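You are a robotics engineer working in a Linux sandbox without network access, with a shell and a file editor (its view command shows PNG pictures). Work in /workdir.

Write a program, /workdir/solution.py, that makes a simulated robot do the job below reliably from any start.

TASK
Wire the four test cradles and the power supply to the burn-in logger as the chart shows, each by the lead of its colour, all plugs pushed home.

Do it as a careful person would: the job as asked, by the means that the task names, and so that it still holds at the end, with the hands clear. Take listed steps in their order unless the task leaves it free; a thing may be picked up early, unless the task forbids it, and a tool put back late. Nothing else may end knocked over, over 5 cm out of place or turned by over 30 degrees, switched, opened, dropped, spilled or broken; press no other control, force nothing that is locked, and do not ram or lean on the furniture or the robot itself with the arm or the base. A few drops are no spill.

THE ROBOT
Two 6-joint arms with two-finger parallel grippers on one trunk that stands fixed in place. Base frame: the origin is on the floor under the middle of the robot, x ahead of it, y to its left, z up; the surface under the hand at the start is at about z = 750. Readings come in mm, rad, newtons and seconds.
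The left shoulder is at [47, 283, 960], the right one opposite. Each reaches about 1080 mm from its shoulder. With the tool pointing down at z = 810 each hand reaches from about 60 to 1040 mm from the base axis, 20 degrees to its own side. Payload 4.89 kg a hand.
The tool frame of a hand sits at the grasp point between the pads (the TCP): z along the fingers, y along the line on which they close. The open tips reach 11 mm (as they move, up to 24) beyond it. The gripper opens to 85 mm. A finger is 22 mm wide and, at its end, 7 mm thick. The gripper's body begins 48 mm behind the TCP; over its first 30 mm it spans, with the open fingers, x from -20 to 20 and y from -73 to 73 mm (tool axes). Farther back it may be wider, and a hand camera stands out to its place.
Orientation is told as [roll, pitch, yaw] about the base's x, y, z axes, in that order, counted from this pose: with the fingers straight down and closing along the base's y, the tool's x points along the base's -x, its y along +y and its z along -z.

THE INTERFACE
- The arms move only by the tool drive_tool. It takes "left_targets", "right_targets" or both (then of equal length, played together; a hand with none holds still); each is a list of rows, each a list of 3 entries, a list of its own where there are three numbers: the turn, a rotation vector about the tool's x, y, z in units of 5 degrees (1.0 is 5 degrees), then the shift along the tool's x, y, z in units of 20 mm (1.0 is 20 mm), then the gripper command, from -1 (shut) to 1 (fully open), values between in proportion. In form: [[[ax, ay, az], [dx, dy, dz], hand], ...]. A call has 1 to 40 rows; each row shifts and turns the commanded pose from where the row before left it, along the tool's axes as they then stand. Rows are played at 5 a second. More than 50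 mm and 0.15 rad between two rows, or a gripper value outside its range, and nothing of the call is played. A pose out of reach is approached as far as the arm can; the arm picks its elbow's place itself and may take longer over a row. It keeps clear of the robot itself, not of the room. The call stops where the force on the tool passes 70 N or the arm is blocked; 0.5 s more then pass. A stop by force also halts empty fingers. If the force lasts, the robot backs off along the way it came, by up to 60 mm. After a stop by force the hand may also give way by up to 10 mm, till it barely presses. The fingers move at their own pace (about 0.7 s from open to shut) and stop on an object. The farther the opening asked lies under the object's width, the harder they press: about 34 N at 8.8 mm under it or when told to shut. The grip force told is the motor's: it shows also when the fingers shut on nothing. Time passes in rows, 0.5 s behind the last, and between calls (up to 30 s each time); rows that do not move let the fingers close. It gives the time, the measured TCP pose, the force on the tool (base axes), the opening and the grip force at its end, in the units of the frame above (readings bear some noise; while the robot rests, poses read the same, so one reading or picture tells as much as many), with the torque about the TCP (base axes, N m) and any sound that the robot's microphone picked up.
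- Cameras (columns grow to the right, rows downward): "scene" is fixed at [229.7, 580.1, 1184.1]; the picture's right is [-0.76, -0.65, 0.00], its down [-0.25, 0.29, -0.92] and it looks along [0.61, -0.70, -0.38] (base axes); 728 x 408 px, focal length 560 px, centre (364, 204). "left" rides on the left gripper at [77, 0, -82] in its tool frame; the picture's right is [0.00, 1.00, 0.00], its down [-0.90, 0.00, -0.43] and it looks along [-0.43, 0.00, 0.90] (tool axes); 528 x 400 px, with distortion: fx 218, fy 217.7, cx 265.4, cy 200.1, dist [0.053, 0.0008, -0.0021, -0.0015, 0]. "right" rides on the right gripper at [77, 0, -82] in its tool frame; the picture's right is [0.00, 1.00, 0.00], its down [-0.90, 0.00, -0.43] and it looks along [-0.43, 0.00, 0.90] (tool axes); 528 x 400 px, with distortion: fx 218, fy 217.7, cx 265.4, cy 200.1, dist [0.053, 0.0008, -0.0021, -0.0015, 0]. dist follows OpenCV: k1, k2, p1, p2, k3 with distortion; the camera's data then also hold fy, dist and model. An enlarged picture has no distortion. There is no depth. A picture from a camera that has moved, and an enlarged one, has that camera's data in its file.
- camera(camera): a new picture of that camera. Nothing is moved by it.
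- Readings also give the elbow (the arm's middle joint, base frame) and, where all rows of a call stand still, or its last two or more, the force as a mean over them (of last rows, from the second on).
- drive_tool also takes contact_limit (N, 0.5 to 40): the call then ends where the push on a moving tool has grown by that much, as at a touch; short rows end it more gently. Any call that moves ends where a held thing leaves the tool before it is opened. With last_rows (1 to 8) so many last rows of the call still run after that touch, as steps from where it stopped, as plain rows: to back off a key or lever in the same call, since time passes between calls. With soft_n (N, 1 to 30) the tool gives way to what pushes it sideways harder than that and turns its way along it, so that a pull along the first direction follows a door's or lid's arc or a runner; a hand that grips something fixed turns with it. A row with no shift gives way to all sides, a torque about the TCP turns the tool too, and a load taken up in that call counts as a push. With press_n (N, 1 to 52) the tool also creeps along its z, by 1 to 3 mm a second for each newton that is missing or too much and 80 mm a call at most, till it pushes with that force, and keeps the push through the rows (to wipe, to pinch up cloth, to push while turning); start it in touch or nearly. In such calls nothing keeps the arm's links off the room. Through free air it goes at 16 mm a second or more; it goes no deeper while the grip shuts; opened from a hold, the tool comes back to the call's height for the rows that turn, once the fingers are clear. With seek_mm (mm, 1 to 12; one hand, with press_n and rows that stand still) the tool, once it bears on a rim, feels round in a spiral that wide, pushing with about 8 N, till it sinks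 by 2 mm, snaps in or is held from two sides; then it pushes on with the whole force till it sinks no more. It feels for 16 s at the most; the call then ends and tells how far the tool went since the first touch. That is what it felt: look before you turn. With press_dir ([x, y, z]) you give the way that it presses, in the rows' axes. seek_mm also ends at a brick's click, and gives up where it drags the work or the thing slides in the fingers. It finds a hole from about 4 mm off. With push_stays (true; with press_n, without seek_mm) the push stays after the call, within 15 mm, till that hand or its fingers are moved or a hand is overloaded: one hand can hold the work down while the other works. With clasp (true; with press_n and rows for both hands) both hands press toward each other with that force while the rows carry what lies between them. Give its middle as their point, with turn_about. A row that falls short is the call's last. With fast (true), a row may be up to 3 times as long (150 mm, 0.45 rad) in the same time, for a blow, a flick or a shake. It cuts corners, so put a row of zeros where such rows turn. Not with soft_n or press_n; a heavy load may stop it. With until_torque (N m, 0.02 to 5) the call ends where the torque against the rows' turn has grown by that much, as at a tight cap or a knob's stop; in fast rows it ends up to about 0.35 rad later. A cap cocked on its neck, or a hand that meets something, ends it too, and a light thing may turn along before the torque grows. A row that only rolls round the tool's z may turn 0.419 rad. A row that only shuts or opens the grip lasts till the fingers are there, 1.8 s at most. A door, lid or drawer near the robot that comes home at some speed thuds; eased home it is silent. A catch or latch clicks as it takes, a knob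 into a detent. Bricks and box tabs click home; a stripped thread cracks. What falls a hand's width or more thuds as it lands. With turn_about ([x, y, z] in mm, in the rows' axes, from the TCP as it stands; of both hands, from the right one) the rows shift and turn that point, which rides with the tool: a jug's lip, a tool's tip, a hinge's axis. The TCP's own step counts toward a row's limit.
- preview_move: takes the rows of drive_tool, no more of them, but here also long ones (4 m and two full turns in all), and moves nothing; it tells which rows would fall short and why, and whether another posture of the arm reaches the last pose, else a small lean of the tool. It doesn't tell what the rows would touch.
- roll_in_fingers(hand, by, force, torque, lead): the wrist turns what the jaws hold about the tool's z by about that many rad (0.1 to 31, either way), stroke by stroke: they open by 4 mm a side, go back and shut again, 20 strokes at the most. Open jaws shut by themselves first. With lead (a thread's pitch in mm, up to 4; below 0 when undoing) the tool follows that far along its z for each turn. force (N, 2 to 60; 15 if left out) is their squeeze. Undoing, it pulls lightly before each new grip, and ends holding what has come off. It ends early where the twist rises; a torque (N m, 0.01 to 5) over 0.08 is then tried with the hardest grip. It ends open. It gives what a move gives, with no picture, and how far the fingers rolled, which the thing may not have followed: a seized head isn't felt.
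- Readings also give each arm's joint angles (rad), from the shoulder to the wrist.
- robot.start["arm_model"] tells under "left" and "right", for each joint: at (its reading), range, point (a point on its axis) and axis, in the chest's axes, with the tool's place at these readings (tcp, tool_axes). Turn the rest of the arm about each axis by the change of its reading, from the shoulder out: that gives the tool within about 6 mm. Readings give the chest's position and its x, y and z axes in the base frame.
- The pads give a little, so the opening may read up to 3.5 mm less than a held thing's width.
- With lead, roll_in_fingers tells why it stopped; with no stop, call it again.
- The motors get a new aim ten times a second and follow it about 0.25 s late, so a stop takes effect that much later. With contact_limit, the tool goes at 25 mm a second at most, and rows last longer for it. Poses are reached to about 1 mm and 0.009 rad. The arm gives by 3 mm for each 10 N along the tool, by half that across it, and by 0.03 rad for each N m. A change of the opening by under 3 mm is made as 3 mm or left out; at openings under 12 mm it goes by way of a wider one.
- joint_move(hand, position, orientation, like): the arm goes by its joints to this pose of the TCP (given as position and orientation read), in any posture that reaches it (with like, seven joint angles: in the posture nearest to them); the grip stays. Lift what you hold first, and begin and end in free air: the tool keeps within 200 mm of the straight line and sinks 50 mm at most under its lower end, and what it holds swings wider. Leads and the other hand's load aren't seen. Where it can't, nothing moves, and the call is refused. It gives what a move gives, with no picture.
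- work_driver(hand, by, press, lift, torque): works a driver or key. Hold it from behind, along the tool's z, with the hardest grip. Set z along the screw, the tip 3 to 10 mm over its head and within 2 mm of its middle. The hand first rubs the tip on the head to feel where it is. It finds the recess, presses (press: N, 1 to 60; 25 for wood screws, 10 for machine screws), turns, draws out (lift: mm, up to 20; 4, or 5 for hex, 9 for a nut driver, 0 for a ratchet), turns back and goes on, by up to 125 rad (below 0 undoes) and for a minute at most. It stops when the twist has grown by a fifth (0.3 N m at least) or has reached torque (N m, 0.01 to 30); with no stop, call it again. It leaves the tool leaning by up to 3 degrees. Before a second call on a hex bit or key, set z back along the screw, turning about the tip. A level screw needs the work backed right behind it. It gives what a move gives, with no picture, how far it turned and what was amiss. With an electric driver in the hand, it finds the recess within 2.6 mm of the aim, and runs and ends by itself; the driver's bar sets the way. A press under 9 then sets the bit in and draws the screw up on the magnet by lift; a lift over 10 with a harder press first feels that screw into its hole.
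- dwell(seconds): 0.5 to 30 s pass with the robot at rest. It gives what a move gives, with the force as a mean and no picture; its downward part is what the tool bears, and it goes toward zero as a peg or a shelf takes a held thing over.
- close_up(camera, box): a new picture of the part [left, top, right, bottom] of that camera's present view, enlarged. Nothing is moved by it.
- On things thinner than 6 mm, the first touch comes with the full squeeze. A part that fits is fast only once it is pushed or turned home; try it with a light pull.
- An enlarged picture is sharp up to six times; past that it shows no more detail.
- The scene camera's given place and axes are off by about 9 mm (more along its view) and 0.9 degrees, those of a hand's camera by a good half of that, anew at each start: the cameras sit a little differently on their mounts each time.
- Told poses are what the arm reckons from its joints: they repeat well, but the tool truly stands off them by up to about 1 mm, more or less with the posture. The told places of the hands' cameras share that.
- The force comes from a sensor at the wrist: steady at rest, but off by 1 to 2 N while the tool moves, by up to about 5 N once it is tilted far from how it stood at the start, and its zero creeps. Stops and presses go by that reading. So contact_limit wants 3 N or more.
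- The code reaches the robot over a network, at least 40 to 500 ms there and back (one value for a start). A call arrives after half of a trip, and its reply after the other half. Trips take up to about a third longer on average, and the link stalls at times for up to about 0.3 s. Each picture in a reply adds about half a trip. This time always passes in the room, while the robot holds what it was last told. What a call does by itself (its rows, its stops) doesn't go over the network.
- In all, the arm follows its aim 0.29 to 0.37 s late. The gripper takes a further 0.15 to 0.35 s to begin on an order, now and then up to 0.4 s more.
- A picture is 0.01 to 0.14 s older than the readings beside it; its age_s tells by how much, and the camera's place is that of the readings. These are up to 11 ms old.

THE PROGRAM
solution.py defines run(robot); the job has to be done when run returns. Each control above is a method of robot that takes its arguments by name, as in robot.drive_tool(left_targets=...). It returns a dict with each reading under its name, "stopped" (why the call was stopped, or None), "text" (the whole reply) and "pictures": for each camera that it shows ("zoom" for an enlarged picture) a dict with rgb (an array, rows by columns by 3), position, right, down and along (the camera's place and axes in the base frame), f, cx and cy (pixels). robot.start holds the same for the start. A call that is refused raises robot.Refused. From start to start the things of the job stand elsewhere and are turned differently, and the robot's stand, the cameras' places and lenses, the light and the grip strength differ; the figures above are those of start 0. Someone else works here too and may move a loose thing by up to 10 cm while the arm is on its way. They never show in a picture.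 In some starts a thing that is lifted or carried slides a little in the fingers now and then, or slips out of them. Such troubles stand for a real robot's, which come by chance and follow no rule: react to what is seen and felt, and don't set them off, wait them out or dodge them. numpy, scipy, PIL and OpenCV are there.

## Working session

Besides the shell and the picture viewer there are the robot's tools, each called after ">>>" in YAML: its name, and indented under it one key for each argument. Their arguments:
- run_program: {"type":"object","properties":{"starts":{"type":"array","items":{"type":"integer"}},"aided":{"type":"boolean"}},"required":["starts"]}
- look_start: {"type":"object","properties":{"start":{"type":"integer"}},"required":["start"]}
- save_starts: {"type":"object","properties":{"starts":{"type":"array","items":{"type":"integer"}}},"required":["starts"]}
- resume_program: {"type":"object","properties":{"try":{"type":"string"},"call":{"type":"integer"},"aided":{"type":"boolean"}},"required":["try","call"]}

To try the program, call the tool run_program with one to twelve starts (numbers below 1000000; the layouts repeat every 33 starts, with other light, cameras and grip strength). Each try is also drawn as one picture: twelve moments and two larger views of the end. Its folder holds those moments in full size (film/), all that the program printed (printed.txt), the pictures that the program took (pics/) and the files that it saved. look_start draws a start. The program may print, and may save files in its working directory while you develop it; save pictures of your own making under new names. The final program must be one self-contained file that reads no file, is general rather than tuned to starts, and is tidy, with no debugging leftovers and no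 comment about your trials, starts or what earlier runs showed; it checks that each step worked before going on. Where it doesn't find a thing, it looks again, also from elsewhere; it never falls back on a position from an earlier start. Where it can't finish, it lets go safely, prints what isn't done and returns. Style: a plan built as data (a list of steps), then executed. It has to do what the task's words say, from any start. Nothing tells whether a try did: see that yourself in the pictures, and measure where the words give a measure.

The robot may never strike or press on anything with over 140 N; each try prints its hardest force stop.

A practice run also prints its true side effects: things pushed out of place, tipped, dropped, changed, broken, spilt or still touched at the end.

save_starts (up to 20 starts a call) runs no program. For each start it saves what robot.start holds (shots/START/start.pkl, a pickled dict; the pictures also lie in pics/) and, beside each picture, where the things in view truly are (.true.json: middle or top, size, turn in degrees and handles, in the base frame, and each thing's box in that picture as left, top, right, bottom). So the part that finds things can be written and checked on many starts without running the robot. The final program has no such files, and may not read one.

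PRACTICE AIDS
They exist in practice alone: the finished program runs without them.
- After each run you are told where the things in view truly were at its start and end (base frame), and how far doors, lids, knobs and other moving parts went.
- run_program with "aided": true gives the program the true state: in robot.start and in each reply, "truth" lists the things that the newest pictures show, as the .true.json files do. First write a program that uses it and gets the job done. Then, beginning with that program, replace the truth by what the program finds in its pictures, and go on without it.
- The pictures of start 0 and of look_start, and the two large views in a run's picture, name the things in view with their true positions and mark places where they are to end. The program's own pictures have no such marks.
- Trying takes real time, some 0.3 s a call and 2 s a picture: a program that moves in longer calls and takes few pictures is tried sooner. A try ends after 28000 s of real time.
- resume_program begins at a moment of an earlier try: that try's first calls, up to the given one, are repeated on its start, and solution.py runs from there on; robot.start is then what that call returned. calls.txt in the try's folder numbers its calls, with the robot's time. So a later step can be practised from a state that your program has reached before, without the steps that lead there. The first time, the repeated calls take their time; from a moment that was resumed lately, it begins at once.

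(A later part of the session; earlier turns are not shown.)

```bash
cd /workdir && sed -n 1,420p src/70_job.py
```

```text
# ----------------------------------------------------------------------------------------- the job

TUG = 6.0


class Job:
    """What is known of the room, and the actions that the steps are made of."""

    def __init__(self, rig):
        self.rig = rig
        self.face = self.middle = self.bench = None
        self.sockets, self.wiring = [], {}
        # By the step that plugs them in: the loose plugs, the grips tried on them, and for the
        # seated ones the number of sounds that had been heard when they were last seen in place.
        self.plugs, self.tried, self.seated = {}, defaultdict(list), {}

    def loose_ends(self, colour):
        return [end for end in (PlugIn(colour, socket) for socket in self.wiring[colour]) if end not in self.seated]

    # ----- looking

    def hover(self, hand, eye, pitches=(0, -12, -24, -36)):
        """The pose that puts the hand's camera at a place, as upright as the arm's reach allows."""
        poses = [Pose.putting(hand.eye, np.array(eye, float), pitch=pitch) for pitch in pitches]
        return next((pose for pose in poses if hand.spare_reach(pose) > 25), poses[-1])

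    def make_room(self, hand, *places):
        """Have the other hand draw back towards the robot unless it is well clear of these places."""
        other = self.rig.other(hand)
        nearest = max(other.side * place[1] for place in places)
        if other.aim.at[0] > 450 and (other.side * other.aim.at[1] < nearest + 420 or other.aim.at[2] < BENCH_Z + 200):
            other.move(Pose([430, other.side * 340, 1040]))

    def go(self, *stages):
        """Move one hand or both through free air, if need be by way of places nearer to the shoulders."""
        hands = list(stages[0])
        if len(hands) == 1:
            self.make_room(hands[0], *(stage[hands[0]].at for stage in stages))
        if self.rig.move(*stages):
            return
        inward = {hand: np.append(70 * heading(bearing(hand.shoulder - hand.aim.at)), 0.0) for hand in hands}
        if not self.rig.move({hand: hand.aim.shifted(inward[hand]) for hand in hands},
                             {hand: stages[0][hand].shifted(inward[hand]) for hand in hands}, *stages):
            raise Trouble("an arm was held up on its way")

    def find_supply(self, views):
        left = self.rig.hands[0]
        for x, y in views:
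            left.asked_gap = FULL_GAP
            self.go({left: Pose([x, y, 1070])})
            front = supply_front(left.shot([0, 0, 528, 400]))
            if front is not None:
                yield front

    def find_sockets(self):
        """Look along the boxes from above and from low in front, starting at the supply."""
        fronts = self.find_supply([(720, 230), (780, 330), (660, 120), (760, 0)])
        for (face, start), shift in zip(fronts, (0, 35, -35, 15)):
            sightings = []
            for along, back, up, pitch in ((-20, 130, 190, -25), (-150, 185, 125, -50), (-280, 130, 190, -25)):
                sides = dict(zip(self.rig.hands, start + shift + along - np.array([0, 370])))
                for hand in sides:
                    hand.asked_gap = FULL_GAP
                self.rig.move({hand: self.hover(hand, [face - back, y, BENCH_Z + up], [pitch, pitch - 12])
                               for hand, y in sides.items()})
                for hand, y in sides.items():
                    shot = hand.look([[face, y + dy, BENCH_Z + dz] for dy, dz in grid([-150, 150], [5, BOX_HEIGHT])])
                    sightings += sight_sockets(hand, shot, face)
            self.sockets = gather_sockets(sightings) if sightings else []
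            if Counter(socket.kind for socket in self.sockets) == SOCKET_COUNTS:
                self.face = np.mean([socket.at[0] for socket in self.sockets])
                self.middle = (self.sockets[0].at[1] + self.sockets[-1].at[1]) / 2
                return
        raise Trouble("the ten sockets were not all found")

    def read_wiring(self):
        logger = np.mean([socket.at[1] for socket in self.sockets if socket.kind is WIDE])
        hand = self.rig.hands[int(logger < 0)]
        for back, aside, up, half in ((170, 0, 170, 175), (130, 25, 170, 175), (210, -30, 200, 250), (150, -40, 190, 190)):
            self.go({hand: self.hover(hand, [self.face - back, logger + aside, BENCH_Z + up], [-68])})
            board = [[self.face + 160, logger + dy, BENCH_Z + dz] for dy, dz in grid([-half, half], [50, 210])]
            self.wiring = read_chart(hand.look(board), self.sockets) or {}
            if self.wiring:
                return
        raise Trouble("the chart could not be read")

    def enter(self, shot, close=False):
        """Add a shot to the map, leaving out the plugs that are in their sockets."""
        self.bench.add(shot, close)
        for colour, socket in self.seated:
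            ends = np.array([socket.at - [socket.kind.length + 4, 0, 0], socket.at])
            shadows = shot.eye + (ends - shot.eye) * (shot.eye[2] - BENCH_Z - 4) / (shot.eye[2] - socket.at[2])
            self.bench.likeness[colour][self.bench.near(shadows[:, :2], socket.kind.width / 2 + 5)] = 0

    def survey(self):
        """Map the bench with both hands, check the seated plugs and find the loose ones."""
        for hand in self.rig.hands:
            hand.asked_gap = FULL_GAP
        self.rig.move({hand: self.hover(hand, [self.face - 175, self.middle + hand.side * 250, BENCH_Z + 370])
                       for hand in self.rig.hands})
        shots = [hand.look([[self.face - back, self.middle + hand.side * out, BENCH_Z]
                            for back, out in grid([-25, 265], outs)])
                 for hand in self.rig.hands for outs in ([-20, 290], [260, 570])]
        for end, heard in list(self.seated.items()):
            shot = min(shots, key=lambda shot: abs(shot.project(end.socket.at) - np.array(shot.rgb.shape[1::-1]) / 2)[0])
            if seated_contrast(shot, *end) > 0.2:
                self.seated[end] = len(self.rig.sounds)
            elif any("pop" in sound for sound in self.rig.sounds[heard:]):
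                del self.seated[end]
        self.bench = Bench(self.face, self.middle)
        for shot in shots:
            self.enter(shot)
        self.match_plugs()

    def match_plugs(self):
        """Find in the map the plug for each socket that is still empty."""
        self.plugs = {}
        for colour in COLOURS:
            ends = self.loose_ends(colour)
            plugs = self.bench.find_plugs(colour, [end.socket.kind for end in ends]) if ends else []
            cost = [[np.sum((plug.at - end.socket.at[:2]) ** 2) + 1e9 * (plug.kind is not end.socket.kind)
                     for end in ends] for plug in plugs]
            if plugs:
                self.plugs.update({ends[k]: plugs[j] for j, k in zip(*linear_sum_assignment(cost))})

    def look_down(self, places, half_size):
        """Map the bench round a place for each hand afresh, from close above it."""
        stage = {}
        for hand, (x, y) in places.items():
            poses = [Pose.putting(hand.eye, np.array([min(x - 25 + 3.5 * pitch, self.face - 50), y, BENCH_Z + 225 + pitch]),
                                  pitch=pitch) for pitch in (0, -10, -20, -28)]
            stage[hand] = next((pose for pose in poses if hand.spare_reach(pose) > 30), poses[-1])
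            hand.asked_gap = FULL_GAP
        self.go(stage)
        for hand, place in places.items():
            corners = place + grid([-1, 1], [-1, 1]) * half_size
            self.enter(hand.look(np.insert(corners, 2, BENCH_Z, axis=1)), close=True)

    def find(self, *ends):
        """Make sure that these plugs are in the map; if they are not, go over the bench from close by."""
        for shift in (0, 60):
            if all(end in self.plugs for end in ends):
                return
            for out in (390, 200, 10):
                self.look_down({hand: np.array([self.face - 125, self.middle + out + shift - back])
                                for hand, back in zip(self.rig.hands, (0, 440))}, [125, 150])
            self.match_plugs()
        if not all(end in self.plugs for end in ends):
            raise Trouble("a plug was not found")

    def look_closely(self, ends):
        """Place a plug for each hand more exactly, from just above it."""
        self.look_down({hand: middle_of(self.plugs[end]) for hand, end in ends.items()}, [75, 100])
        for end in ends.values():
            plug = self.plugs[end]
            fits = [self.bench.plug_at(plug.colour, plug.kind, blob) for blob in self.bench.blobs(plug.colour)
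                    if np.linalg.norm(blob - middle_of(plug)) < 40]
            if max((fit.fit for fit in fits), default=0) < 0.5:
                raise Trouble("the plug is not where it was")
            self.plugs[end] = max(fits, key=lambda fit: fit.fit)

    def left_to_right(self, colour):
        """The loose ends of a lead that are in the map."""
        return sorted((end for end in self.plugs if end.colour == colour), key=lambda end: -self.plugs[end].at[1])

    def lines(self):
        """The course of each lead that has both plugs loose, from left to right."""
        plugs = {colour: [self.plugs[end] for end in self.left_to_right(colour)] for colour in COLOURS}
        return {colour: self.bench.trace(*pair) for colour, pair in plugs.items() if len(pair) == 2}

    # ----- choosing

    def heights(self, plug, trail=(), cords=True):
        """How high things stand on the bench, but for a plug and a stretch of its cord."""
        bench = self.bench
        own = bench.footprint(plug, 2.3)
        if len(trail):
            own |= bench.near([at for at, _ in trail], CORD / 2 + 2.3)
        loose = np.zeros(own.shape, np.float32)
        for colour, likeness in bench.likeness.items():
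            there = gaussian_filter(likeness, 0.8) > 0.5
            height = np.full(own.shape, CORD)
            across = there & bench.footprint(plug, -1.5)
            if colour != plug.colour and colour in COLOURS and across.sum() > 20:
                height[bench.near(bench.cells[across].mean(0), 25)] = PLUG_HEIGHT + CORD
            for end in self.seated:
                if end.colour == colour:
                    away = np.linalg.norm(bench.cells - end.socket.at[:2] + [36, 0], axis=2)
                    height = np.maximum(height, 44 * ramp(-away, -100, -15))
            loose = np.maximum(loose, height * there * cords)
        thick = cv2.morphologyEx((~own & (loose > 0)).astype(np.uint8), cv2.MORPH_OPEN, disc(9))
        loose = np.maximum(loose, thick * PLUG_HEIGHT)
        for other in self.plugs.values():
            if other.colour != plug.colour:
                loose = np.maximum(loose, bench.footprint(other, 0) * PLUG_HEIGHT)
        heights = np.pad(loose * ~own, ((0, 220), (0, 0))).astype(np.float32)
        beyond = bench.corner[0] + np.arange(len(heights))[:, None] - self.face
        sides = bench.cells[0, :, 1]
        heights[(beyond >= 0) & (sides < self.sockets[0].at[1] + 45) & (sides > self.sockets[-1].at[1] - 55)] = BOX_HEIGHT
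        for socket in self.sockets:
            aside = abs(sides - socket.at[1])
            if socket.kind is NARROW:
                heights[(beyond > 8) & (aside < 50)] = 105
            if any(end.socket is socket for end in self.seated):
                heights[(beyond > -40) & (beyond < 0) & (aside < socket.kind.width / 2 + 3)] = socket.at[2] - BENCH_Z + 8
        heights[beyond.ravel() > 80] = 300
        return heights, cv2.dilate(heights, disc(5))

    def reaches(self, hand, hold, socket):
        return hand.spare_reach(hold.pose(socket.place(hand) + [8, 0, 0])) > 12

    def best_grip(self, end, hands, to_plug_in):
        """The best way to take a plug. If it is to be plugged in, a grip that can push it home is
        preferred, and as a last resort one on its cord will do to move it."""
        plug, socket = self.plugs[end], end.socket

        def style(grip):
            return grip.firm, grip.width, grip.height, *np.round(grip.pose.angles[:2])

        def rated(grip):
            far = grip.hand.side * (socket.at[1] if grip.firm else plug.at[1]) < 0
            return grip._replace(cost=grip.cost + 0.7 * far + 8 * (not grip.firm) + 3 * used[style(grip)])

        def best_of(grips, heights, extra):
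            best = None
            for grip in sorted(map(rated, grips), key=lambda grip: grip.cost):
                if best and best.cost <= grip.cost + extra:
                    break
                spare = min(grip.hand.spare_reach(grip.pose.shifted(UP * up)) for up in (0, 70))
                if spare < 10 or (grip.firm and not self.reaches(grip.hand, expected_hold(grip.pose, plug), socket)):
                    continue
                exact, wide = room_for(grip, self.bench, heights)
                cost = grip.cost + extra + 2 * (wide < -0.1) + 1.5 * (spare < 35)
                if exact >= -0.1 and (best is None or cost < best.cost):
                    best = grip._replace(cost=cost)
            return best

        used = Counter(map(style, self.tried[end]))
        body = [grip for hand in hands for grip in body_grips(hand, plug)]
        body = [grip._replace(firm=False) for grip in body] + [grip for grip in body if grip.firm and to_plug_in]
        choice = [best_of(body, self.heights(plug), 0)]
        if choice[0] is None or choice[0].cost > 15:
            choice.append(best_of(body, self.heights(plug, cords=False), 22))
            if to_plug_in:
                trail = self.bench.cord_of(plug, 200)
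                cord = [grip for hand in hands for grip in cord_grips(hand, trail)]
                choice.append(best_of(cord, self.heights(plug, trail), 6))
        return min(filter(None, choice), key=lambda grip: grip.cost, default=None)

    def free_spot(self, grip, end, pull):
        """The pose that lays a plug down where it can be taken by an arm that reaches its socket.

        A cord that is pushed buckles and twists its plug over, so the spot is to pull it by some length.
        """
        bench, plug, socket = self.bench, self.plugs[end], end.socket
        own = (bench.likeness[plug.colour] > 0.2) & bench.near(plug.at, 90)
        blocked = (self.heights(plug)[0][:len(own)] > 0) & ~own | ~bench.top
        room = cv2.distanceTransform((~blocked).astype(np.uint8), cv2.DIST_L2, 5)
        places = bench.cells[65:245:6, 140:-90:6].reshape(-1, 2)
        anchor = placed([-150, 0], plug.at, plug.yaw)
        distance, taut = (np.linalg.norm(places - point, axis=1) for point in (middle_of(plug), anchor))
        cost = 6 * np.maximum(30 - bench.sample(room, places), 0) + distance / 4 + 100 * (distance < 20)
        cost += np.linalg.norm(places - socket.at[:2], axis=1) / 10 + 0.8 * np.maximum(137 + pull - taut, 0)
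        for other in self.seated:
            span = np.linalg.norm(places - other.socket.at[:2], axis=1)
            cost += 2 * np.maximum(100 - span, 0) + (other.colour == plug.colour) * 5 * np.maximum(span - 380, 0)
        for k in np.argsort(cost)[:2000]:
            along = plug.yaw + np.clip(wrap(bearing(places[k] - anchor) - plug.yaw), -60, 60)
            for yaw in along - np.sign(along) * np.array([0, 40, 80]):
                laid = plug._replace(at=places[k] + heading(yaw) * plug.kind.length / 2, yaw=yaw)
                pose = moved(grip.pose, plug, laid.at, yaw)
                retakes = (next(body_grips(hand, laid)) for hand in self.rig.hands)
                if (grip.hand.spare_reach(pose.shifted(UP * 60)) > 15 and any(
                        again.hand.spare_reach(again.pose.shifted(UP * 70)) > 20
                        and self.reaches(again.hand, expected_hold(again.pose, laid), socket) for again in retakes)):
                    return pose
        raise Trouble("there is no free spot for the plug")

    # ----- handling

    def take(self, grips):
        """Take the plug of each end with its grip; gives how each one then sits in the fingers."""
        high, low = {}, {}
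        for end, grip in grips.items():
            self.tried[end].append(grip)
            hand, pose = grip.hand, grip.pose
            hand.asked_gap = grip.opening
            above = [pose.shifted([min(self.face - 60 - pose.at[0], 0), 0, up]) for up in (110, 90, 70)]
            high[hand] = next((pose for pose in above if hand.spare_reach(pose) > 15), above[-1])
            low[hand] = pose.shifted(UP * (55 if pose.at[0] > self.face - 70 else 20))
        self.go(high, low)
        return {end: self.close_on(grip, self.plugs[end]) for end, grip in grips.items()}

    def close_on(self, grip, plug):
        """Feel down to the bench and close the fingers; gives how the plug then sits in them."""
        hand, roll = grip.hand, grip.pose.angles[0]
        hand.idle_force = hand.force
        for up, step in ((6, 45), (0 if grip.height else -0.8 - abs(roll) / 15, 2)):
            self.feel({hand: grip.pose.shifted(UP * up)}, step, 2.0)
        short = hand.pose.at[2] - grip.pose.at[2]
        if short + grip.height > (1.5 if grip.width == CORD else 5.8):
            raise Trouble("the fingers met something on their way down")
        ground = short if short < 2 and not grip.height and (hand.force - hand.idle_force)[2] > 1.5 else 0.0
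        if abs(roll) > 11:
            # Fingers that lean this far would pop the plug out: draw it aside and straighten up first.
            opening, side = grip.width + 2, -np.sign(roll)
            hand.grip(opening)
            way = [regripped(grip, opening, lean, short, side * aside) for lean, aside in ((roll, 0), (roll / 2, 17))]
            hand.move(*way, step=3, contact_limit=15)
        hand.grip(0.0)
        if hand.gap < (1.5 if grip.width == CORD else PLUG_HEIGHT - 1.5):
            raise Trouble("the fingers missed the plug")
        if hand.gap > math.hypot(plug.kind.width, PLUG_HEIGHT) + 0.4:
            raise Trouble("the fingers caught more than the plug")
        return expected_hold(hand.pose, plug._replace(width=held_width(hand, plug)), BENCH_Z + ground)

    def feel(self, goals, step, steady):
        """Move one hand or both until a lasting force is felt; tells whether they reached their poses."""
        for _ in range(4):
            gaps = {hand: hand.gap for hand in goals}
            if self.rig.move(goals, step=step, contact_limit=TUG):
                return True
            if any(hand.gap < gap - 1.5 or np.linalg.norm(hand.force - hand.idle_force) > steady
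                   for hand, gap in gaps.items()):
                break
        return False

    def carry(self, *stages):
        widths = {hand: min(hand.gap, PLUG_HEIGHT) for hand in stages[0]}
        for goals in stages:
            arrived = self.feel(goals, 45, TUG - 1.5)
            if any(hand.gap < width - 1.5 for hand, width in widths.items()):
                raise Trouble("the plug slipped out")
            if not arrived:
                raise Trouble("the plug was held back")

    def lifted(self, hands, height=CARRY_Z):
        """The stages that lead up to carrying height and clear of the boxes."""
        up = {hand: raised(hand.aim, height) for hand in hands}
        back = {hand: pose.shifted([min(self.face - 70 - pose.at[0], 0), 0, 0]) for hand, pose in up.items()}
        return [up, back] if any(pose.at[0] > self.face - 70 for pose in up.values()) else [up]

    def lower(self, goals):
        """Bring what the hands hold down onto the bench and let go of it."""
        for up, step in ((10, 45), (0.7, 2.5)):
            self.feel({hand: pose.shifted(UP * up) for hand, pose in goals.items()}, step, 2.0)
        self.release(list(goals))

    def release(self, hands):
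        for hand in hands:
            hand.asked_gap = min(hand.gap + 6, FULL_GAP)
        self.rig.drive({hand: hand.still(2) for hand in hands})
        self.rig.move({hand: hand.aim.shifted(UP * 25) for hand in hands}, contact_limit=8)
        self.rig.move({hand: hand.aim.shifted([min(self.face - 60 - hand.aim.at[0], 0), 0, 70]) for hand in hands})

    def let_go(self):
        """Lay down what the hands hold and lift them clear."""
        for hand in self.rig.hands:
            hand.aim = hand.pose
        holding = [hand for hand in self.rig.hands if hand.asked_gap == 0 and hand.gap > 1.5 and hand.aim.at[2] > BENCH_Z + 40]
        if holding:
            self.feel({hand: hand.aim.shifted([min(self.face - 100 - hand.aim.at[0], 0), 0, 0]) for hand in holding}, 45, TUG)
            self.feel({hand: raised(hand.aim, BENCH_Z + 4) for hand in holding}, 4, TUG)
        low = [hand for hand in self.rig.hands if hand.aim.at[2] < BENCH_Z + 120]
        if low:
            self.release(low)

    def topple(self, grip, plug, first_side):
        """Tip over a plug that stands on its edge; tells whether there was room for that."""
        hand, opening = grip.hand, PLUG_HEIGHT + 10
        level = grip._replace(pose=Pose.putting([0, 0, finger_length(grip.width)], grip.pose.world(
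            [0, 0, finger_length(grip.width)]), yaw=grip.pose.angles[2]), opening=opening)
        heights = self.heights(plug, cords=False)
        for side in (first_side, -first_side):
            way = [regripped(level, PLUG_HEIGHT, side * lean, height, -side * aside)
                   for lean, height, aside in ((0, 7.5, 0), (25, 4.5, 4), (50, 3.5, 8))]
            away = way[-1].shifted(-30 * way[-1].axes[:, 2])
            if (min(hand.spare_reach(pose) for pose in (*way, away)) > 10
                    and min(room_for(level._replace(pose=pose), self.bench, heights)[0] for pose in way) > -3):
                hand.grip(opening)
                self.feel({hand: way[0]}, 3, 3.0)
                hand.grip(0.0)
                hand.move(*way[1:], step=3, contact_limit=10)
                hand.grip(opening)
                hand.move(hand.aim.shifted([*(away.at - way[-1].at)[:2], 8]), step=3, contact_limit=10)
                hand.move(hand.aim.shifted(UP * 70), contact_limit=10)
                hand.move(Pose(hand.aim.at + UP * 40, yaw=hand.aim.angles[2]))
                return True
        return False

    def put_down(self, grip, end, pull=0.0):
        """Carry a held plug to a free spot and leave it there."""
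        hand, spot = grip.hand, self.free_spot(grip, end, pull)
        if abs(spot.angles[0]) > 11:
            spot = regripped(grip._replace(pose=spot), grip.width + 2, spot.angles[0] / 2, 0)
        self.make_room(hand, hand.aim.at, spot.at)
        self.carry(*self.lifted([hand]), {hand: raised(spot, CARRY_Z)})
        self.lower({hand: spot})

    def push_home(self, hand, plug, expected, socket):
        """Push the held plug into its socket; tells whether it snapped home."""
        kind, mouth = socket.kind, socket.place(hand)
        heard, hold = len(self.rig.sounds), expected

        def at(gap):
            return hold.pose(mouth - [gap, 0, 0])

        def gap():
            return mouth[0] - hand.pose.world(hold.front)[0]

        def home():
            if gap() < kind.shell - 2.5 and not snapped():
                hand.move(hand.aim.shifted([14, 0, 0]), step=2, contact_limit=25)
            return snapped()

        def snapped():
            return any("snap" in sound for sound in self.rig.sounds[heard:])

        for look, seek in ((False, 0), (True, 4), (False, 6), (True, 6)):
            hold = seen_hold(hand, plug, expected) if look else expected
```

```bash
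cd /workdir && sed -n '421,$p' src/70_job.py
```

```text
            if not -32 < hold.pitch < 6:
                continue
            hand.move(at(kind.shell + 7), at(kind.shell + 2), step=3)
            hand.move(at(-7), step=2, contact_limit=20 if seek else 15)
            if home():
                return True
            if seek:
                hand.move(at(kind.shell + 1.5), step=4)
                self.rig.drive({hand: hand.still(10)}, press_n=25, seek_mm=seek, press_dir=hand.aim.axes[0].tolist())
                hand.aim = hand.pose
                if home():
                    return True
            hand.move(hand.aim.shifted([gap() - kind.shell - 7, 0, 0]), step=4)
            if hand.gap < plug.width - 2:
                raise Trouble("the plug slipped out")
        return False

    def bring_to_socket(self, hand, plug, hold, socket):
        mouth = socket.place(hand)
        self.make_room(hand, hand.aim.at, mouth)
        way = [stage[hand] for stage in self.lifted([hand])]
        ready = hold.pose(np.append(mouth[:2] - [60, 0], CARRY_Z))
        if (ready.at - way[-1].at)[:2] @ heading(plug.yaw) < -40:
            # Turning first lets the cord follow in a loop instead of buckling.
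            turned = Pose(way[-1].at + 0.2 * (ready.at - way[-1].at), *(0.8 * ready.angles + 0.2 * way[-1].angles))
            if hand.spare_reach(turned) > 10:
                way.append(turned)
        way += [ready, hold.pose(mouth - [30, 0, -4]), hold.pose(mouth - [plug.kind.shell + 7, 0, 0])]
        self.carry(*({hand: pose} for pose in way))

    # ----- the steps

    def lay_out(self, step, attempt):
        """Lift a lead by both plugs and lay it straight in its lane. One that is caught under
        another, or has a plug that cannot be taken, is first drawn lengthwise by its other plug."""
        self.find(*self.loose_ends(step.colour))
        ends, lines = dict(zip(self.rig.hands, self.left_to_right(step.colour))), self.lines()
        line = lines.pop(step.colour)
        caught = sum((self.bench.covered(line, other) for other in lines.values()), np.zeros(len(line)))
        curled = line[0, 1] - line[-1, 1] < 350
        if not curled:
            self.look_closely(ends)
        grips = {end: self.best_grip(end, [hand], False) for hand, end in ends.items()}
        costs = np.array([grip.cost if grip else 100 for grip in grips.values()])
        awkward = costs.max() > 18 and costs.min() < 16
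        if curled or costs.max() == 100 or (attempt < 2 and (awkward or caught.sum() > 0.8)):
            along = np.linspace(0, CORD_LENGTH + 70, len(line))[caught > 0.3]
            pulls = np.clip([CORD_LENGTH + 110 - min(along, default=1e3), 40 + max(along, default=0)], 130, 300)
            k = np.argmin(costs + pulls / 25)
            hand, end = list(ends.items())[k]
            self.look_closely({hand: end})
            grip = self.best_grip(end, [hand], False)
            if grip is None:
                raise Trouble("there is no room for the fingers")
            self.take({end: grip})
            self.put_down(grip, end, pulls[k])
            return
        holds, goals = self.take(grips), {}
        for hand, end in ends.items():
            plug = self.plugs[end]._replace(width=held_width(hand, self.plugs[end]))
            laid = step.lane.laid(plug, hand.side)
            goals[hand] = holds[end].pose(np.append(laid.at, BENCH_Z + plug_height(plug) / 2),
                                          hand.aim.angles[2] + wrap(laid.yaw - plug.yaw))
        self.carry(*self.lifted(ends, CARRY_Z + 20), {hand: raised(pose, CARRY_Z + 20) for hand, pose in goals.items()})
        self.lower(goals)

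    def plug_in(self, end, attempt):
        """Take a plug and push it home. One that cannot be held for that is only moved or tipped over."""
        self.find(end)
        grip = self.best_grip(end, self.rig.hands, True)
        self.look_closely({grip.hand if grip else self.rig.hands[int(self.plugs[end].at[1] < 0)]: end})
        grip = self.best_grip(end, self.rig.hands, True)
        if grip is None:
            raise Trouble("there is no room for the fingers")
        hold, hand, kind = self.take({end: grip})[end], grip.hand, end.socket.kind
        plug = self.plugs[end]._replace(width=held_width(hand, self.plugs[end]))
        if grip.firm and (kind is ROUND or abs(hand.gap - kind.width) < 1):
            self.bring_to_socket(hand, plug, hold, end.socket)
            if self.push_home(hand, plug, hold, end.socket):
                self.seated[end] = len(self.rig.sounds)
                hand.move(hand.aim.shifted([-0.1 * abs(hand.force[0]), 0, 0]))
                self.release([hand])
                return
            self.carry({hand: hand.aim.shifted([-25, 0, 8])})
        elif grip.width != CORD and plug.width == PLUG_HEIGHT and attempt % 3 != 2:
            if self.topple(grip, self.plugs[end], (-1) ** attempt):
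                return
        self.put_down(grip, end, 40)

    def finished(self, step):
        """Whether the newest survey shows the step as done."""
        if isinstance(step, PlugIn):
            return step in self.seated
        plugs = [self.plugs[end] for end in self.left_to_right(step.colour)]
        misses = [np.linalg.norm(plug.at - step.lane.laid(plug, side).at) for plug, side in zip(plugs, (1, -1))]
        return len(self.loose_ends(step.colour)) < 2 or (len(misses) == 2 and max(misses) < 25)

    def execute(self, plan):
        """Work off the steps. One that keeps failing waits for the others and is then tried again."""
        actions, attempts = {LayOut: self.lay_out, PlugIn: self.plug_in}, Counter()
        for patience in (5, 9, 12):
            for step in plan:
                while not self.finished(step) and attempts[step] < patience:
                    try:
                        actions[type(step)](step, attempts[step])
                    except Trouble:
                        self.let_go()
                    attempts[step] += 1
                    self.survey()


def run(robot):
    job = Job(Rig(robot))
    try:
        calibrate_cameras(job.rig)
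        job.find_sockets()
        job.read_wiring()
        job.survey()
        job.execute(make_plan(job.bench, job.lines(), job.wiring, job.middle))
    except (Trouble, robot.Refused) as trouble:
        print(f"stopped: {trouble}")
        job.let_go()
    if not job.wiring:
        print("not done: no lead is plugged in")
    for colour in job.wiring:
        for end in job.loose_ends(colour):
            print(f"not done: a {end.socket.kind.name} plug of the {colour} lead is not in its socket")
```

```bash
cd /workdir && cat src/30_bench.py src/50_grips.py src/60_held.py
```

```text
# ------------------------------------------------------------------------------ plugs and the bench

# Width and length of a plug's body, then length, width and height of its shell.
Kind = namedtuple("Kind", "name width length shell shell_width shell_height")
WIDE = Kind("wide", 17.0, 26.0, 9.0, 12.0, 4.5)
NARROW = Kind("narrow", 13.0, 25.0, 7.0, 8.3, 2.5)
ROUND = Kind("round", 11.0, 26.0, 10.0, 5.5, 5.5)
KINDS = (WIDE, NARROW, ROUND)
PLUG_HEIGHT = 9.0
RELIEF = 10.0
CORD = 4.0
CORD_LENGTH = 400.0

# A loose plug: at is the middle of its body's front face, yaw the way that its shell points, and
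# width its breadth as it lies, which is less than its kind's if it stands on its edge.
Plug = namedtuple("Plug", "colour kind at yaw width fit")

# Logarithms of the ratios of red, green and blue between a coloured lead and the bench.
TINTS = {"red": (0.75, -0.31, -0.43), "yellow": (0.56, 0.31, -0.88), "blue": (-0.46, -0.02, 0.48)}
COLOURS = (*TINTS, "white", "black")


def ramp(value, low, high):
    return np.clip((value - low) / (high - low), 0.0, 1.0)


def placed(points, at, yaw):
    """Points given as (ahead, to the left) of a place and heading, in the base frame."""
    return np.asarray(at)[..., :2] + np.asarray(points) @ np.array([heading(yaw), heading(yaw + 90)])


def middle_of(plug):
    return placed([-plug.kind.length / 2, 0], plug.at, plug.yaw)


def tail_of(plug):
    return placed([-plug.kind.length - RELIEF, 0], plug.at, plug.yaw)


def distances(points, line):
    """How far each of the points is from the nearest point of a line."""
    return np.linalg.norm(np.asarray(points)[:, None] - line, axis=2).min(1)


def disc(diameter):
    return cv2.getStructuringElement(cv2.MORPH_ELLIPSE, (diameter, diameter))


def bluishness(rgb):
    return np.log((rgb[..., 2] + 1) / (rgb[..., 0] + 1))


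def bare_bench(rgb, seen):
    """The picture as it would look without the leads."""
    cast = bluishness(rgb)
    coloured = (abs(cast - np.median(cast[seen])) > 0.5).astype(np.uint8)
    plain = seen & (cv2.dilate(coloured, disc(5)) == 0)
    nearest = distance_transform_edt(~plain, return_distances=False, return_indices=True)
    mirrored = np.clip(2 * nearest - np.indices(seen.shape), 0, np.reshape(seen.shape, (2, 1, 1)) - 1)
    source = np.where(plain[tuple(mirrored)], mirrored, nearest)
    return cv2.medianBlur(rgb[tuple(source)].astype(np.uint8), 51).astype(np.float32)


def colour_likeness(rgb, background, close):
    """How much each pixel looks like the lead of each colour, from 0 to 1."""
    ratio = np.log(rgb + 8) - np.log(background + 8)
    light = ratio.mean(2)
    tint = ratio - light[..., None]
    strength = np.linalg.norm(tint, axis=2) + 1e-6
    likeness = {}
    for colour, wanted in TINTS.items():
        size = np.linalg.norm(wanted)
        share = tint @ wanted / size
        likeness[colour] = ramp(share / size, 0.15, 0.8) * ramp(share / strength, 0.8, 0.9)
    plain = 1 - cv2.dilate(ramp(strength, 0.2, 0.35), disc(3))
    # Shadows keep the bench's bluish cast, which black and white plastic do not have.
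    neutral = gaussian_filter((bluishness(background) - bluishness(rgb)) * (plain > 0.8), 0.6)
    likeness["white"] = plain * ramp(light, 0.1, 0.36) * ramp(neutral, -0.02, 0.06)
    black = ramp(neutral, 0.025, 0.08)
    if not close:
        taken = cv2.dilate(((plain < 0.5) | (likeness["white"] > 0.5)).astype(np.uint8), disc(3))
        streak = cv2.morphologyEx(np.where(taken, -1.0, light), cv2.MORPH_BLACKHAT, disc(11))
        black = np.maximum(ramp(neutral - 0.08 * light, 0.02, 0.08), ramp(streak, 0.2, 0.35))
    likeness["black"] = plain * ramp(-light, 0.08, 0.36) * black
    likeness["blend"] = ramp(strength, 0.2, 0.45) * (1 - np.maximum.reduce(list(likeness.values())))
    return likeness


class Bench:
    """A map of the bench in front of the boxes, seen from above, with cells of one millimetre."""

    def __init__(self, face, middle):
        self.face = face
        self.corner = np.round([face - 300, middle - 600])
        self.cells = self.corner + np.indices((299, 1200)).transpose(1, 2, 0)
        shape = self.cells.shape[:2]
        self.shade = np.zeros((*shape, 3), np.float32)
        self.likeness = {colour: np.zeros(shape, np.float32) for colour in (*COLOURS, "blend")}
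        self.slant = np.full((*shape, 2), np.inf)
        self.top = np.zeros(shape, bool)

    def sample(self, layer, points):
        index = np.asarray(points - self.corner, np.float32)
        rows = index.reshape(-1, index.shape[-2], 2)[..., ::-1]
        values = cv2.remap(np.asarray(layer, np.float32), np.ascontiguousarray(rows), None, cv2.INTER_LINEAR)
        return values.reshape(index.shape[:-1] + layer.shape[2:])

    def add(self, shot, close=False):
        """Enter a shot where it looks down more steeply than the earlier ones, or everywhere."""
        points = np.dstack([self.cells, np.full(self.top.shape, BENCH_Z + PLUG_HEIGHT / 2)])
        rgb, seen = shot.rectified(points, smooth=True)
        seen &= shot.clear_of_fingers(points)
        if not seen.any():
            return
        part = tuple(slice(index.min(), index.max() + 1) for index in np.nonzero(seen))
        rgb, seen = rgb[part], seen[part]
        background = bare_bench(rgb, seen)
        slant = (self.cells[part] - shot.eye[:2]) / (shot.eye[2] - BENCH_Z)
        use = seen & (close | (np.linalg.norm(slant, axis=2) < np.linalg.norm(self.slant[part], axis=2)))
        cast = bluishness(background)
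        top = cast > np.percentile(cast[seen], 70) - 0.2
        self.slant[part][use], self.top[part][use] = slant[use], top[use]
        self.shade[part][use] = ((rgb + 8) / (background + 8))[use]
        for colour, likeness in colour_likeness(rgb, background, close).items():
            self.likeness[colour][part][use] = likeness[use]

    def others(self, colour):
        return np.maximum.reduce([layer for name, layer in self.likeness.items() if name != colour])

    def fit_plug(self, colour, kind, middle, width):
        """The plug of this kind that best explains the map round a place."""
        own, others = self.likeness[colour], self.others(colour)
        slant = self.slant[tuple(np.round(middle - self.corner).astype(int))]
        best = (-np.inf, middle, 0.0)
        for shifts, turns in ((np.arange(-8, 8.1, 2), np.arange(0, 360, 10)),
                              (np.arange(-2, 2.1, 0.5), np.arange(-8, 8.1, 2)),
                              (np.arange(-0.6, 0.7, 0.2), np.arange(-2, 2.1, 0.5))):
            places = best[1] + grid(shifts, shifts)
            for yaw in best[2] + turns:
                half_length = kind.length / 2 + 3 * abs(slant @ heading(yaw))
                half_width = width / 2 + 3 * abs(slant @ heading(yaw + 90))
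                inside, outside, tail = (placed(points, places[:, None], yaw)
                                         for points in plug_template(half_length, half_width, colour != "white"))
                fit = ((self.sample(own, inside) + 0.4 * self.sample(others, inside)).mean(1) * 0.8
                       + (self.sample(own, tail) + 0.3 * self.sample(others, tail)).mean(1) * 0.2
                       - self.sample(own, outside).mean(1) * 0.8)
                best = max(best, (fit.max(), places[fit.argmax()], yaw), key=lambda entry: entry[0])
        fit, middle, yaw = best
        return Plug(colour, kind, middle + heading(yaw) * kind.length / 2, wrap(yaw), width, fit)

    def plug_at(self, colour, kind, middle):
        """The plug round a place, lying flat or, if that fits clearly worse, standing on its edge."""
        flat = self.fit_plug(colour, kind, middle, kind.width)
        if flat.fit > 0.75:
            return flat
        standing = self.fit_plug(colour, kind, middle, PLUG_HEIGHT)
        return max(flat, standing._replace(fit=standing.fit - 0.1), key=lambda plug: plug.fit)

    def blobs(self, colour):
        """The places where a lead's colour is too thick for a cord, the thickest first."""
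        inner = cv2.erode(self.top.astype(np.uint8), np.ones((1, 41)))
        thick = gaussian_filter(self.likeness[colour], 4.5) * inner
        peaks = np.argwhere((thick == cv2.dilate(thick, np.ones((25, 25)))) & (thick > 0.42))
        return [self.corner + peak for peak in sorted(peaks, key=lambda peak: -thick[tuple(peak)])[:6]]

    def find_plugs(self, colour, kinds):
        """The loose plugs of a lead, one for each of these kinds as far as they can be seen."""
        fits = [[self.plug_at(colour, kind, middle) for kind in kinds] for middle in self.blobs(colour)]
        if not fits:
            return []
        rows, columns = linear_sum_assignment([[-plug.fit for plug in row] for row in fits])
        return [fits[row][column] for row, column in zip(rows, columns) if fits[row][column].fit > 0.45]

    def cord_of(self, plug, length):
        """Places and headings along the cord behind a plug, as far as it can be followed."""
        own = gaussian_filter(self.likeness[plug.colour], 1.2) + 0.4 * self.others(plug.colour)
        at, yaw, trail = tail_of(plug), plug.yaw, []
        bends = np.arange(-24, 25, 4)
        for _ in range(int(length / 5)):
            ahead = np.array([at - np.outer(np.arange(2, 13, 2), heading(yaw + bend)) for bend in bends])
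            support = self.sample(own, ahead).mean(1) - 0.002 * abs(bends)
            if support.max() < 0.3:
                break
            yaw += bends[support.argmax()]
            at = at - 5 * heading(yaw)
            trail.append((at, yaw))
        return trail

    def trace(self, first, last):
        """Points along a loose lead, from one of its plugs to the other."""
        start, end = tail_of(first), tail_of(last)
        offsets = np.arange(-110.0, 110.1)
        stations = np.linspace(start, end, 134)[:, None] + np.outer(offsets, heading(bearing(end - start) + 90))
        own = gaussian_filter(self.likeness[first.colour] + 0.35 * self.others(first.colour), 1.5)
        bend = 0.03 * (offsets[:, None] - offsets) ** 2
        total, sources = -abs(offsets), []
        for gain in self.sample(own, stations):
            sources.append((total - bend).argmax(1))
            total = (total - bend).max(1) + gain
        k, cord = (total - abs(offsets)).argmax(), []
        for points, source in zip(stations[::-1], sources[::-1]):
            cord.insert(0, points[k])
            k = source[k]
        return np.vstack([np.linspace(first.at, start, 12)[1:-1], gaussian_filter(cord, (2.5, 0), mode="nearest"),
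                          np.linspace(end, last.at, 12)[1:-1]])

    def covered(self, line, other):
        """For each point of a traced lead, how surely another one lies over it there."""
        shades = self.sample(self.shade, line)
        own = np.median(shades, 0)
        towards = np.median(self.sample(self.shade, other), 0) - own
        return ramp((shades - own) @ towards / (towards @ towards), 0.3, 0.9) * (distances(line, other) < 5)

    def near(self, points, distance):
        """The cells that lie within a distance of a line through points."""
        mask = np.ones(self.top.shape, np.uint8)
        line = np.round((np.reshape(points, (-1, 2)) - self.corner)[:, ::-1]).astype(np.int32)
        cv2.polylines(mask, [np.vstack([line[:1], line])], False, 0)
        return cv2.distanceTransform(mask, cv2.DIST_L2, 5) <= distance

    def footprint(self, plug, margin):
        """The cells that a plug covers."""
        ahead, aside = np.moveaxis(placed(self.cells - plug.at, [0, 0], -plug.yaw), -1, 0)
        kind = plug.kind
        body = (ahead < margin) & (ahead > -kind.length - margin) & (abs(aside) < plug.width / 2 + margin)
        return body | ((ahead < kind.shell + margin) & (ahead > -kind.length - RELIEF)
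                       & (abs(aside) < np.where(ahead > 0, kind.shell_width / 2, 3.5) + margin))


def plug_template(half_length, half_width, shell_differs):
    """Points just inside a plug's body, just outside it and along its tail, from the body's middle."""
    def rim(margin):
        along, across = half_length + margin, half_width + margin
        shoulder = np.linspace(4.4, max(half_width - 1.5, 4.4), 3)
        parts = [grid(np.linspace(-1, 1, 9) * (half_length - 2.5), [-across, across]),
                 grid([-along], np.append(shoulder, -shoulder))]
        if margin < 0 or shell_differs:
            parts.append(grid([along], np.linspace(-1, 1, 5) * (half_width - 2)))
        return np.vstack(parts)
    return (np.vstack([rim(-0.8), rim(-2.5)]), np.vstack([rim(0.8), rim(2.5)]),
            grid(-half_length - np.arange(2, 18, 3), [-0.8, 0.8]))


# ------------------------------------------------------------------------------------------- grips

# The outer outline of a finger: how far it stands beyond the pad's face, how far above the tip.
FINGER_OUTLINE = [(0, 0), (2.3, 0), (4.7, 0), (7, 0), (7, 5), (10.5, 6.5), (14.5, 8), (15, 14), (15, 20), (15, 27),
                  (15, 33), (19, 37), (23, 40), (27, 43), (32, 44), (37, 51), (41, 60), (46, 73), (52, 85)]
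BEST_PITCH = -15.0
CARRY_Z = BENCH_Z + 58.0

# A way to take a lead, with the finger tips at a height over the bench. A firm grip can push the plug home.
Grip = namedtuple("Grip", "hand pose opening width height firm cost")


@functools.lru_cache(maxsize=None)
def gripper_points(opening, width):
    """Points on the gripper, and on the way of its closing fingers, in the tool frame."""
    tip = finger_length(width)
    outline = [(opening / 2 + out, up) for out, up in FINGER_OUTLINE]
    outline += [(half, 0) for half in np.arange(width / 2 + 2.5, opening / 2, 1.5)]
    points = [(x, side * half, tip - up) for half, up in outline for side in (1, -1) for x in np.linspace(-11, 11, 7)]
    points += [(x, y, tip - up) for up, half_x, half_y in ((45, 19.5, 20), (70, 21, 40), (100, 37.5, 40))
               for x, y in grid([-half_x, half_x], [-half_y, 0, half_y])]
    points += [CAMERA_EYE + (x, y, 25) for x, y in grid([-25, 0, 25], [-25, 0, 25])]
    return np.array(points)


def gripping_pose(hand, at, yaw, opening, width, roll, pitch, height):
    """The pose with the finger tips astride a place and their lowest corner at a height over the bench."""
    tips = np.array([0, 0, finger_length(width)])
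    sunk = (opening / 2 + 7) * abs(math.sin(math.radians(roll))) + 11 * abs(math.sin(math.radians(pitch)))
    return Pose.putting(tips, np.append(at, BENCH_Z + height + sunk), roll, pitch, hand.wrist_yaw(at, yaw))


def regripped(grip, opening, roll, height, aside=0.0):
    """The pose of a grip with another opening, lean and height, moved sideways to the left."""
    _, pitch, yaw = grip.pose.angles
    at = placed([0, aside], grip.pose.world([0, 0, finger_length(grip.width)]), yaw)
    return gripping_pose(grip.hand, at, yaw, opening, grip.width, roll, pitch, height)


def body_grips(hand, plug):
    """Grips on the plug's body: square ones, then raised, leaning and reversed ones."""
    width = plug.width
    styles = [(0, pitch, 0, abs(pitch - BEST_PITCH) / 8) for pitch in (BEST_PITCH, -22, -8, 0)]
    styles += [(0, pitch, CORD + 0.6, 4.5 - pitch / 8) for pitch in (0, -6)]
    styles += [(side * roll, 0, 0, cost) for side in (1, -1)
               for roll, cost in ((6, 4.2), (10, 5), (13, 5.6), (15, 6), (17, 8), (19, 11))]
    for (roll, pitch, height, cost), play, back, aside, flip in itertools.product(
            styles, (9, 6.5, 4.5), (14.5, 17, 9, 22, 3), (0, 1.5, -1.5), (0, 180)):
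        upper_tip = (width + play + 7) * abs(math.sin(math.radians(roll)))
        if upper_tip > 7.5 or abs(aside) > play / 2 - 1.7 or (flip and pitch not in (0, BEST_PITCH)):
            continue
        pose = gripping_pose(hand, placed([-back, aside], plug.at, plug.yaw), plug.yaw + flip,
                             width + play, width, roll, pitch, height)
        yield Grip(hand, pose, width + play, width, height, not flip and 14 < back < 20,
                   cost + (9 - play) / 2.5 + abs(back - 14.5) / 4 + abs(aside) / 3 + flip / 360)


def cord_grips(hand, trail):
    """Grips on the cord, the nearer to the plug the better."""
    for (k, (at, yaw)), roll, play, flip in itertools.product(enumerate(trail[:-2]), (0, 7, -7), (10, 7), (0, 180)):
        pose = gripping_pose(hand, at, yaw + flip, CORD + play, CORD, roll, 0, 0)
        yield Grip(hand, pose, CORD + play, CORD, 0, False, 7 + k / 3 + abs(roll) / 4 + (10 - play) / 3 + flip / 360)


def room_for(grip, bench, heights):
    """How far the gripper stays above all that is in its way, at the grip and a little beside it."""
    points = grip.pose.world(gripper_points(grip.opening, grip.width))
    return [(points[:, 2] - BENCH_Z - bench.sample(layer, points[:, :2])).min() for layer in heights]


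def raised(pose, height):
    """The pose with its finger tips at another height."""
    return Pose([*pose.at[:2], height + finger_length(PLUG_HEIGHT)], *pose.angles)


def moved(pose, plug, at, yaw):
    """The pose that brings a plug, held at that pose, to another place and heading."""
    change = yaw - plug.yaw
    place = placed(pose.at[:2] - plug.at, at, change)
    return Pose(np.append(place, pose.at[2]), *(pose.angles + [0, 0, change]))


# -------------------------------------------------------------------------- the plug in the fingers

EDGE_RADIUS = 1.5


class Hold(namedtuple("Hold", "front pitch")):
    """The middle of the plug's front face in the tool frame, and the tool's pitch that keeps it level."""

    def pose(self, at, yaw=0.0):
        return Pose.putting(self.front, at, pitch=self.pitch, yaw=yaw)

    def points(self, offsets):
        """Points given from the front face (ahead, to the left, up), in the tool frame."""
        return self.front + np.asarray(offsets) @ turn(pitch=self.pitch) @ TOOL_DOWN

    def slid(self, up, tilt):
        """The hold after the plug has risen between the pads and tipped its nose up."""
        pivot = self.points([-14, 0, up])
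        tipped = Hold(pivot, self.pitch + tilt)
        return tipped._replace(front=tipped.points([14, 0, 0]))


def plug_height(plug):
    return PLUG_HEIGHT + plug.kind.width - plug.width


def held_width(hand, plug):
    """The plug's breadth between the fingers, which tells whether it is held flat or on its edge."""
    return PLUG_HEIGHT if hand.gap < PLUG_HEIGHT + 1 else plug.kind.width


def expected_hold(pose, plug, bench_z=BENCH_Z):
    """How a plug that lies on the bench comes to sit in fingers that close at this pose."""
    front = (np.append(plug.at, bench_z + plug_height(plug) / 2) - pose.at) @ pose.axes
    across = np.append(heading(pose.angles[2] + 90), 0.0) @ pose.axes
    return Hold(front - across * front[1] / across[1], pose.angles[1])


def standing_out(rgb, colour):
    """A measure that is higher on a lead of this colour than on the grey things behind it."""
    light = np.log(rgb + 10)
    if colour in TINTS:
        return np.clip((light - light.mean(-1, keepdims=True)) @ TINTS[colour] / np.sum(np.square(TINTS[colour])), 0, 0.7)
    return light.mean(-1) * (1 if colour == "white" else -1)


def outline_rows(shot, plug, hold):
    """The picture's rows that bound a held plug's body, at its rear and at its front."""
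    corners = grid([-EDGE_RADIUS, EDGE_RADIUS - plug.kind.length], np.array([-1, 1]) * (plug_height(plug) / 2 - EDGE_RADIUS))
    points = hold.points(np.insert(corners, 1, 0, axis=1))
    rows, rim = shot.project(points)[:, 1], EDGE_RADIUS * shot.f / ((points - shot.eye) @ shot.axes[:, 2])
    return (rows - rim).min(), (rows + rim).max()


def seen_hold(hand, plug, hold):
    """The hold that fits the plug's outline in a picture of the fingers, starting from an expected one."""
    shot = Shot(hand.picture([198, 190, 330, 290]), hand.eye, hand.eye_axes)
    layer = gaussian_filter(standing_out(shot.rgb, plug.colour), 1.0)
    rows = np.arange(len(layer), dtype=float)
    ends = hold.points([[0, 0, 0], [-plug.kind.length, 0, 0]])
    middle = np.polyval(np.polyfit(*shot.project(ends).T[::-1], 1), rows)
    scale = shot.f / ((ends.mean(0) - shot.eye) @ shot.axes[:, 2])

    def edges(offsets, sign):
        columns = middle[:, None] + scale * offsets
        values = map_coordinates(layer, np.broadcast_arrays(rows[:, None], columns), order=1, mode="nearest")
        rise = np.pad(np.median(sign * (values[6:] - values[:-6]), 1), 3)
        return 19 * gaussian_filter(np.clip(rise, 0, 0.2) * (rise == maximum_filter(rise, 9)), 1.5)

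    shoulder = np.linspace(max(plug.width / 2 - 3.5, 3.2), plug.width / 2 - 1.2, 5)
    rear = (edges(shoulder, 1) + edges(-shoulder, 1)) / 2
    front = edges(np.linspace(-1, 1, 15) * (plug.width / 2 - 1.5), -1)

    def fit(slide):
        first, last = outline_rows(shot, plug, hold.slid(*slide))
        return (math.sqrt(np.interp(first, rows, rear)) + math.sqrt(np.interp(last, rows, front))
                - abs(slide) @ [0.06, 0.02])

    return hold.slid(*max(grid(np.arange(-5, 11, 0.25), np.arange(-40, 21, 1.0)), key=fit))


def seated_contrast(shot, colour, socket):
    """How clearly a shot shows a plug of this colour standing in a socket."""
    half = socket.kind.width / 2
    along = np.linspace(-socket.kind.length + 4, -4, 9)

    def strip(sides):
        points = socket.at + np.insert(grid(along, sides), 2, PLUG_HEIGHT / 2, axis=1)
        return np.median(standing_out(shot.rectified(points[None])[0], colour))

    return max(strip(shift + np.linspace(-1, 1, 3) * (half - 3))
               - max(strip([shift + side * (half + 9)]) for side in (1, -1)) for shift in range(-4, 5, 2))
```

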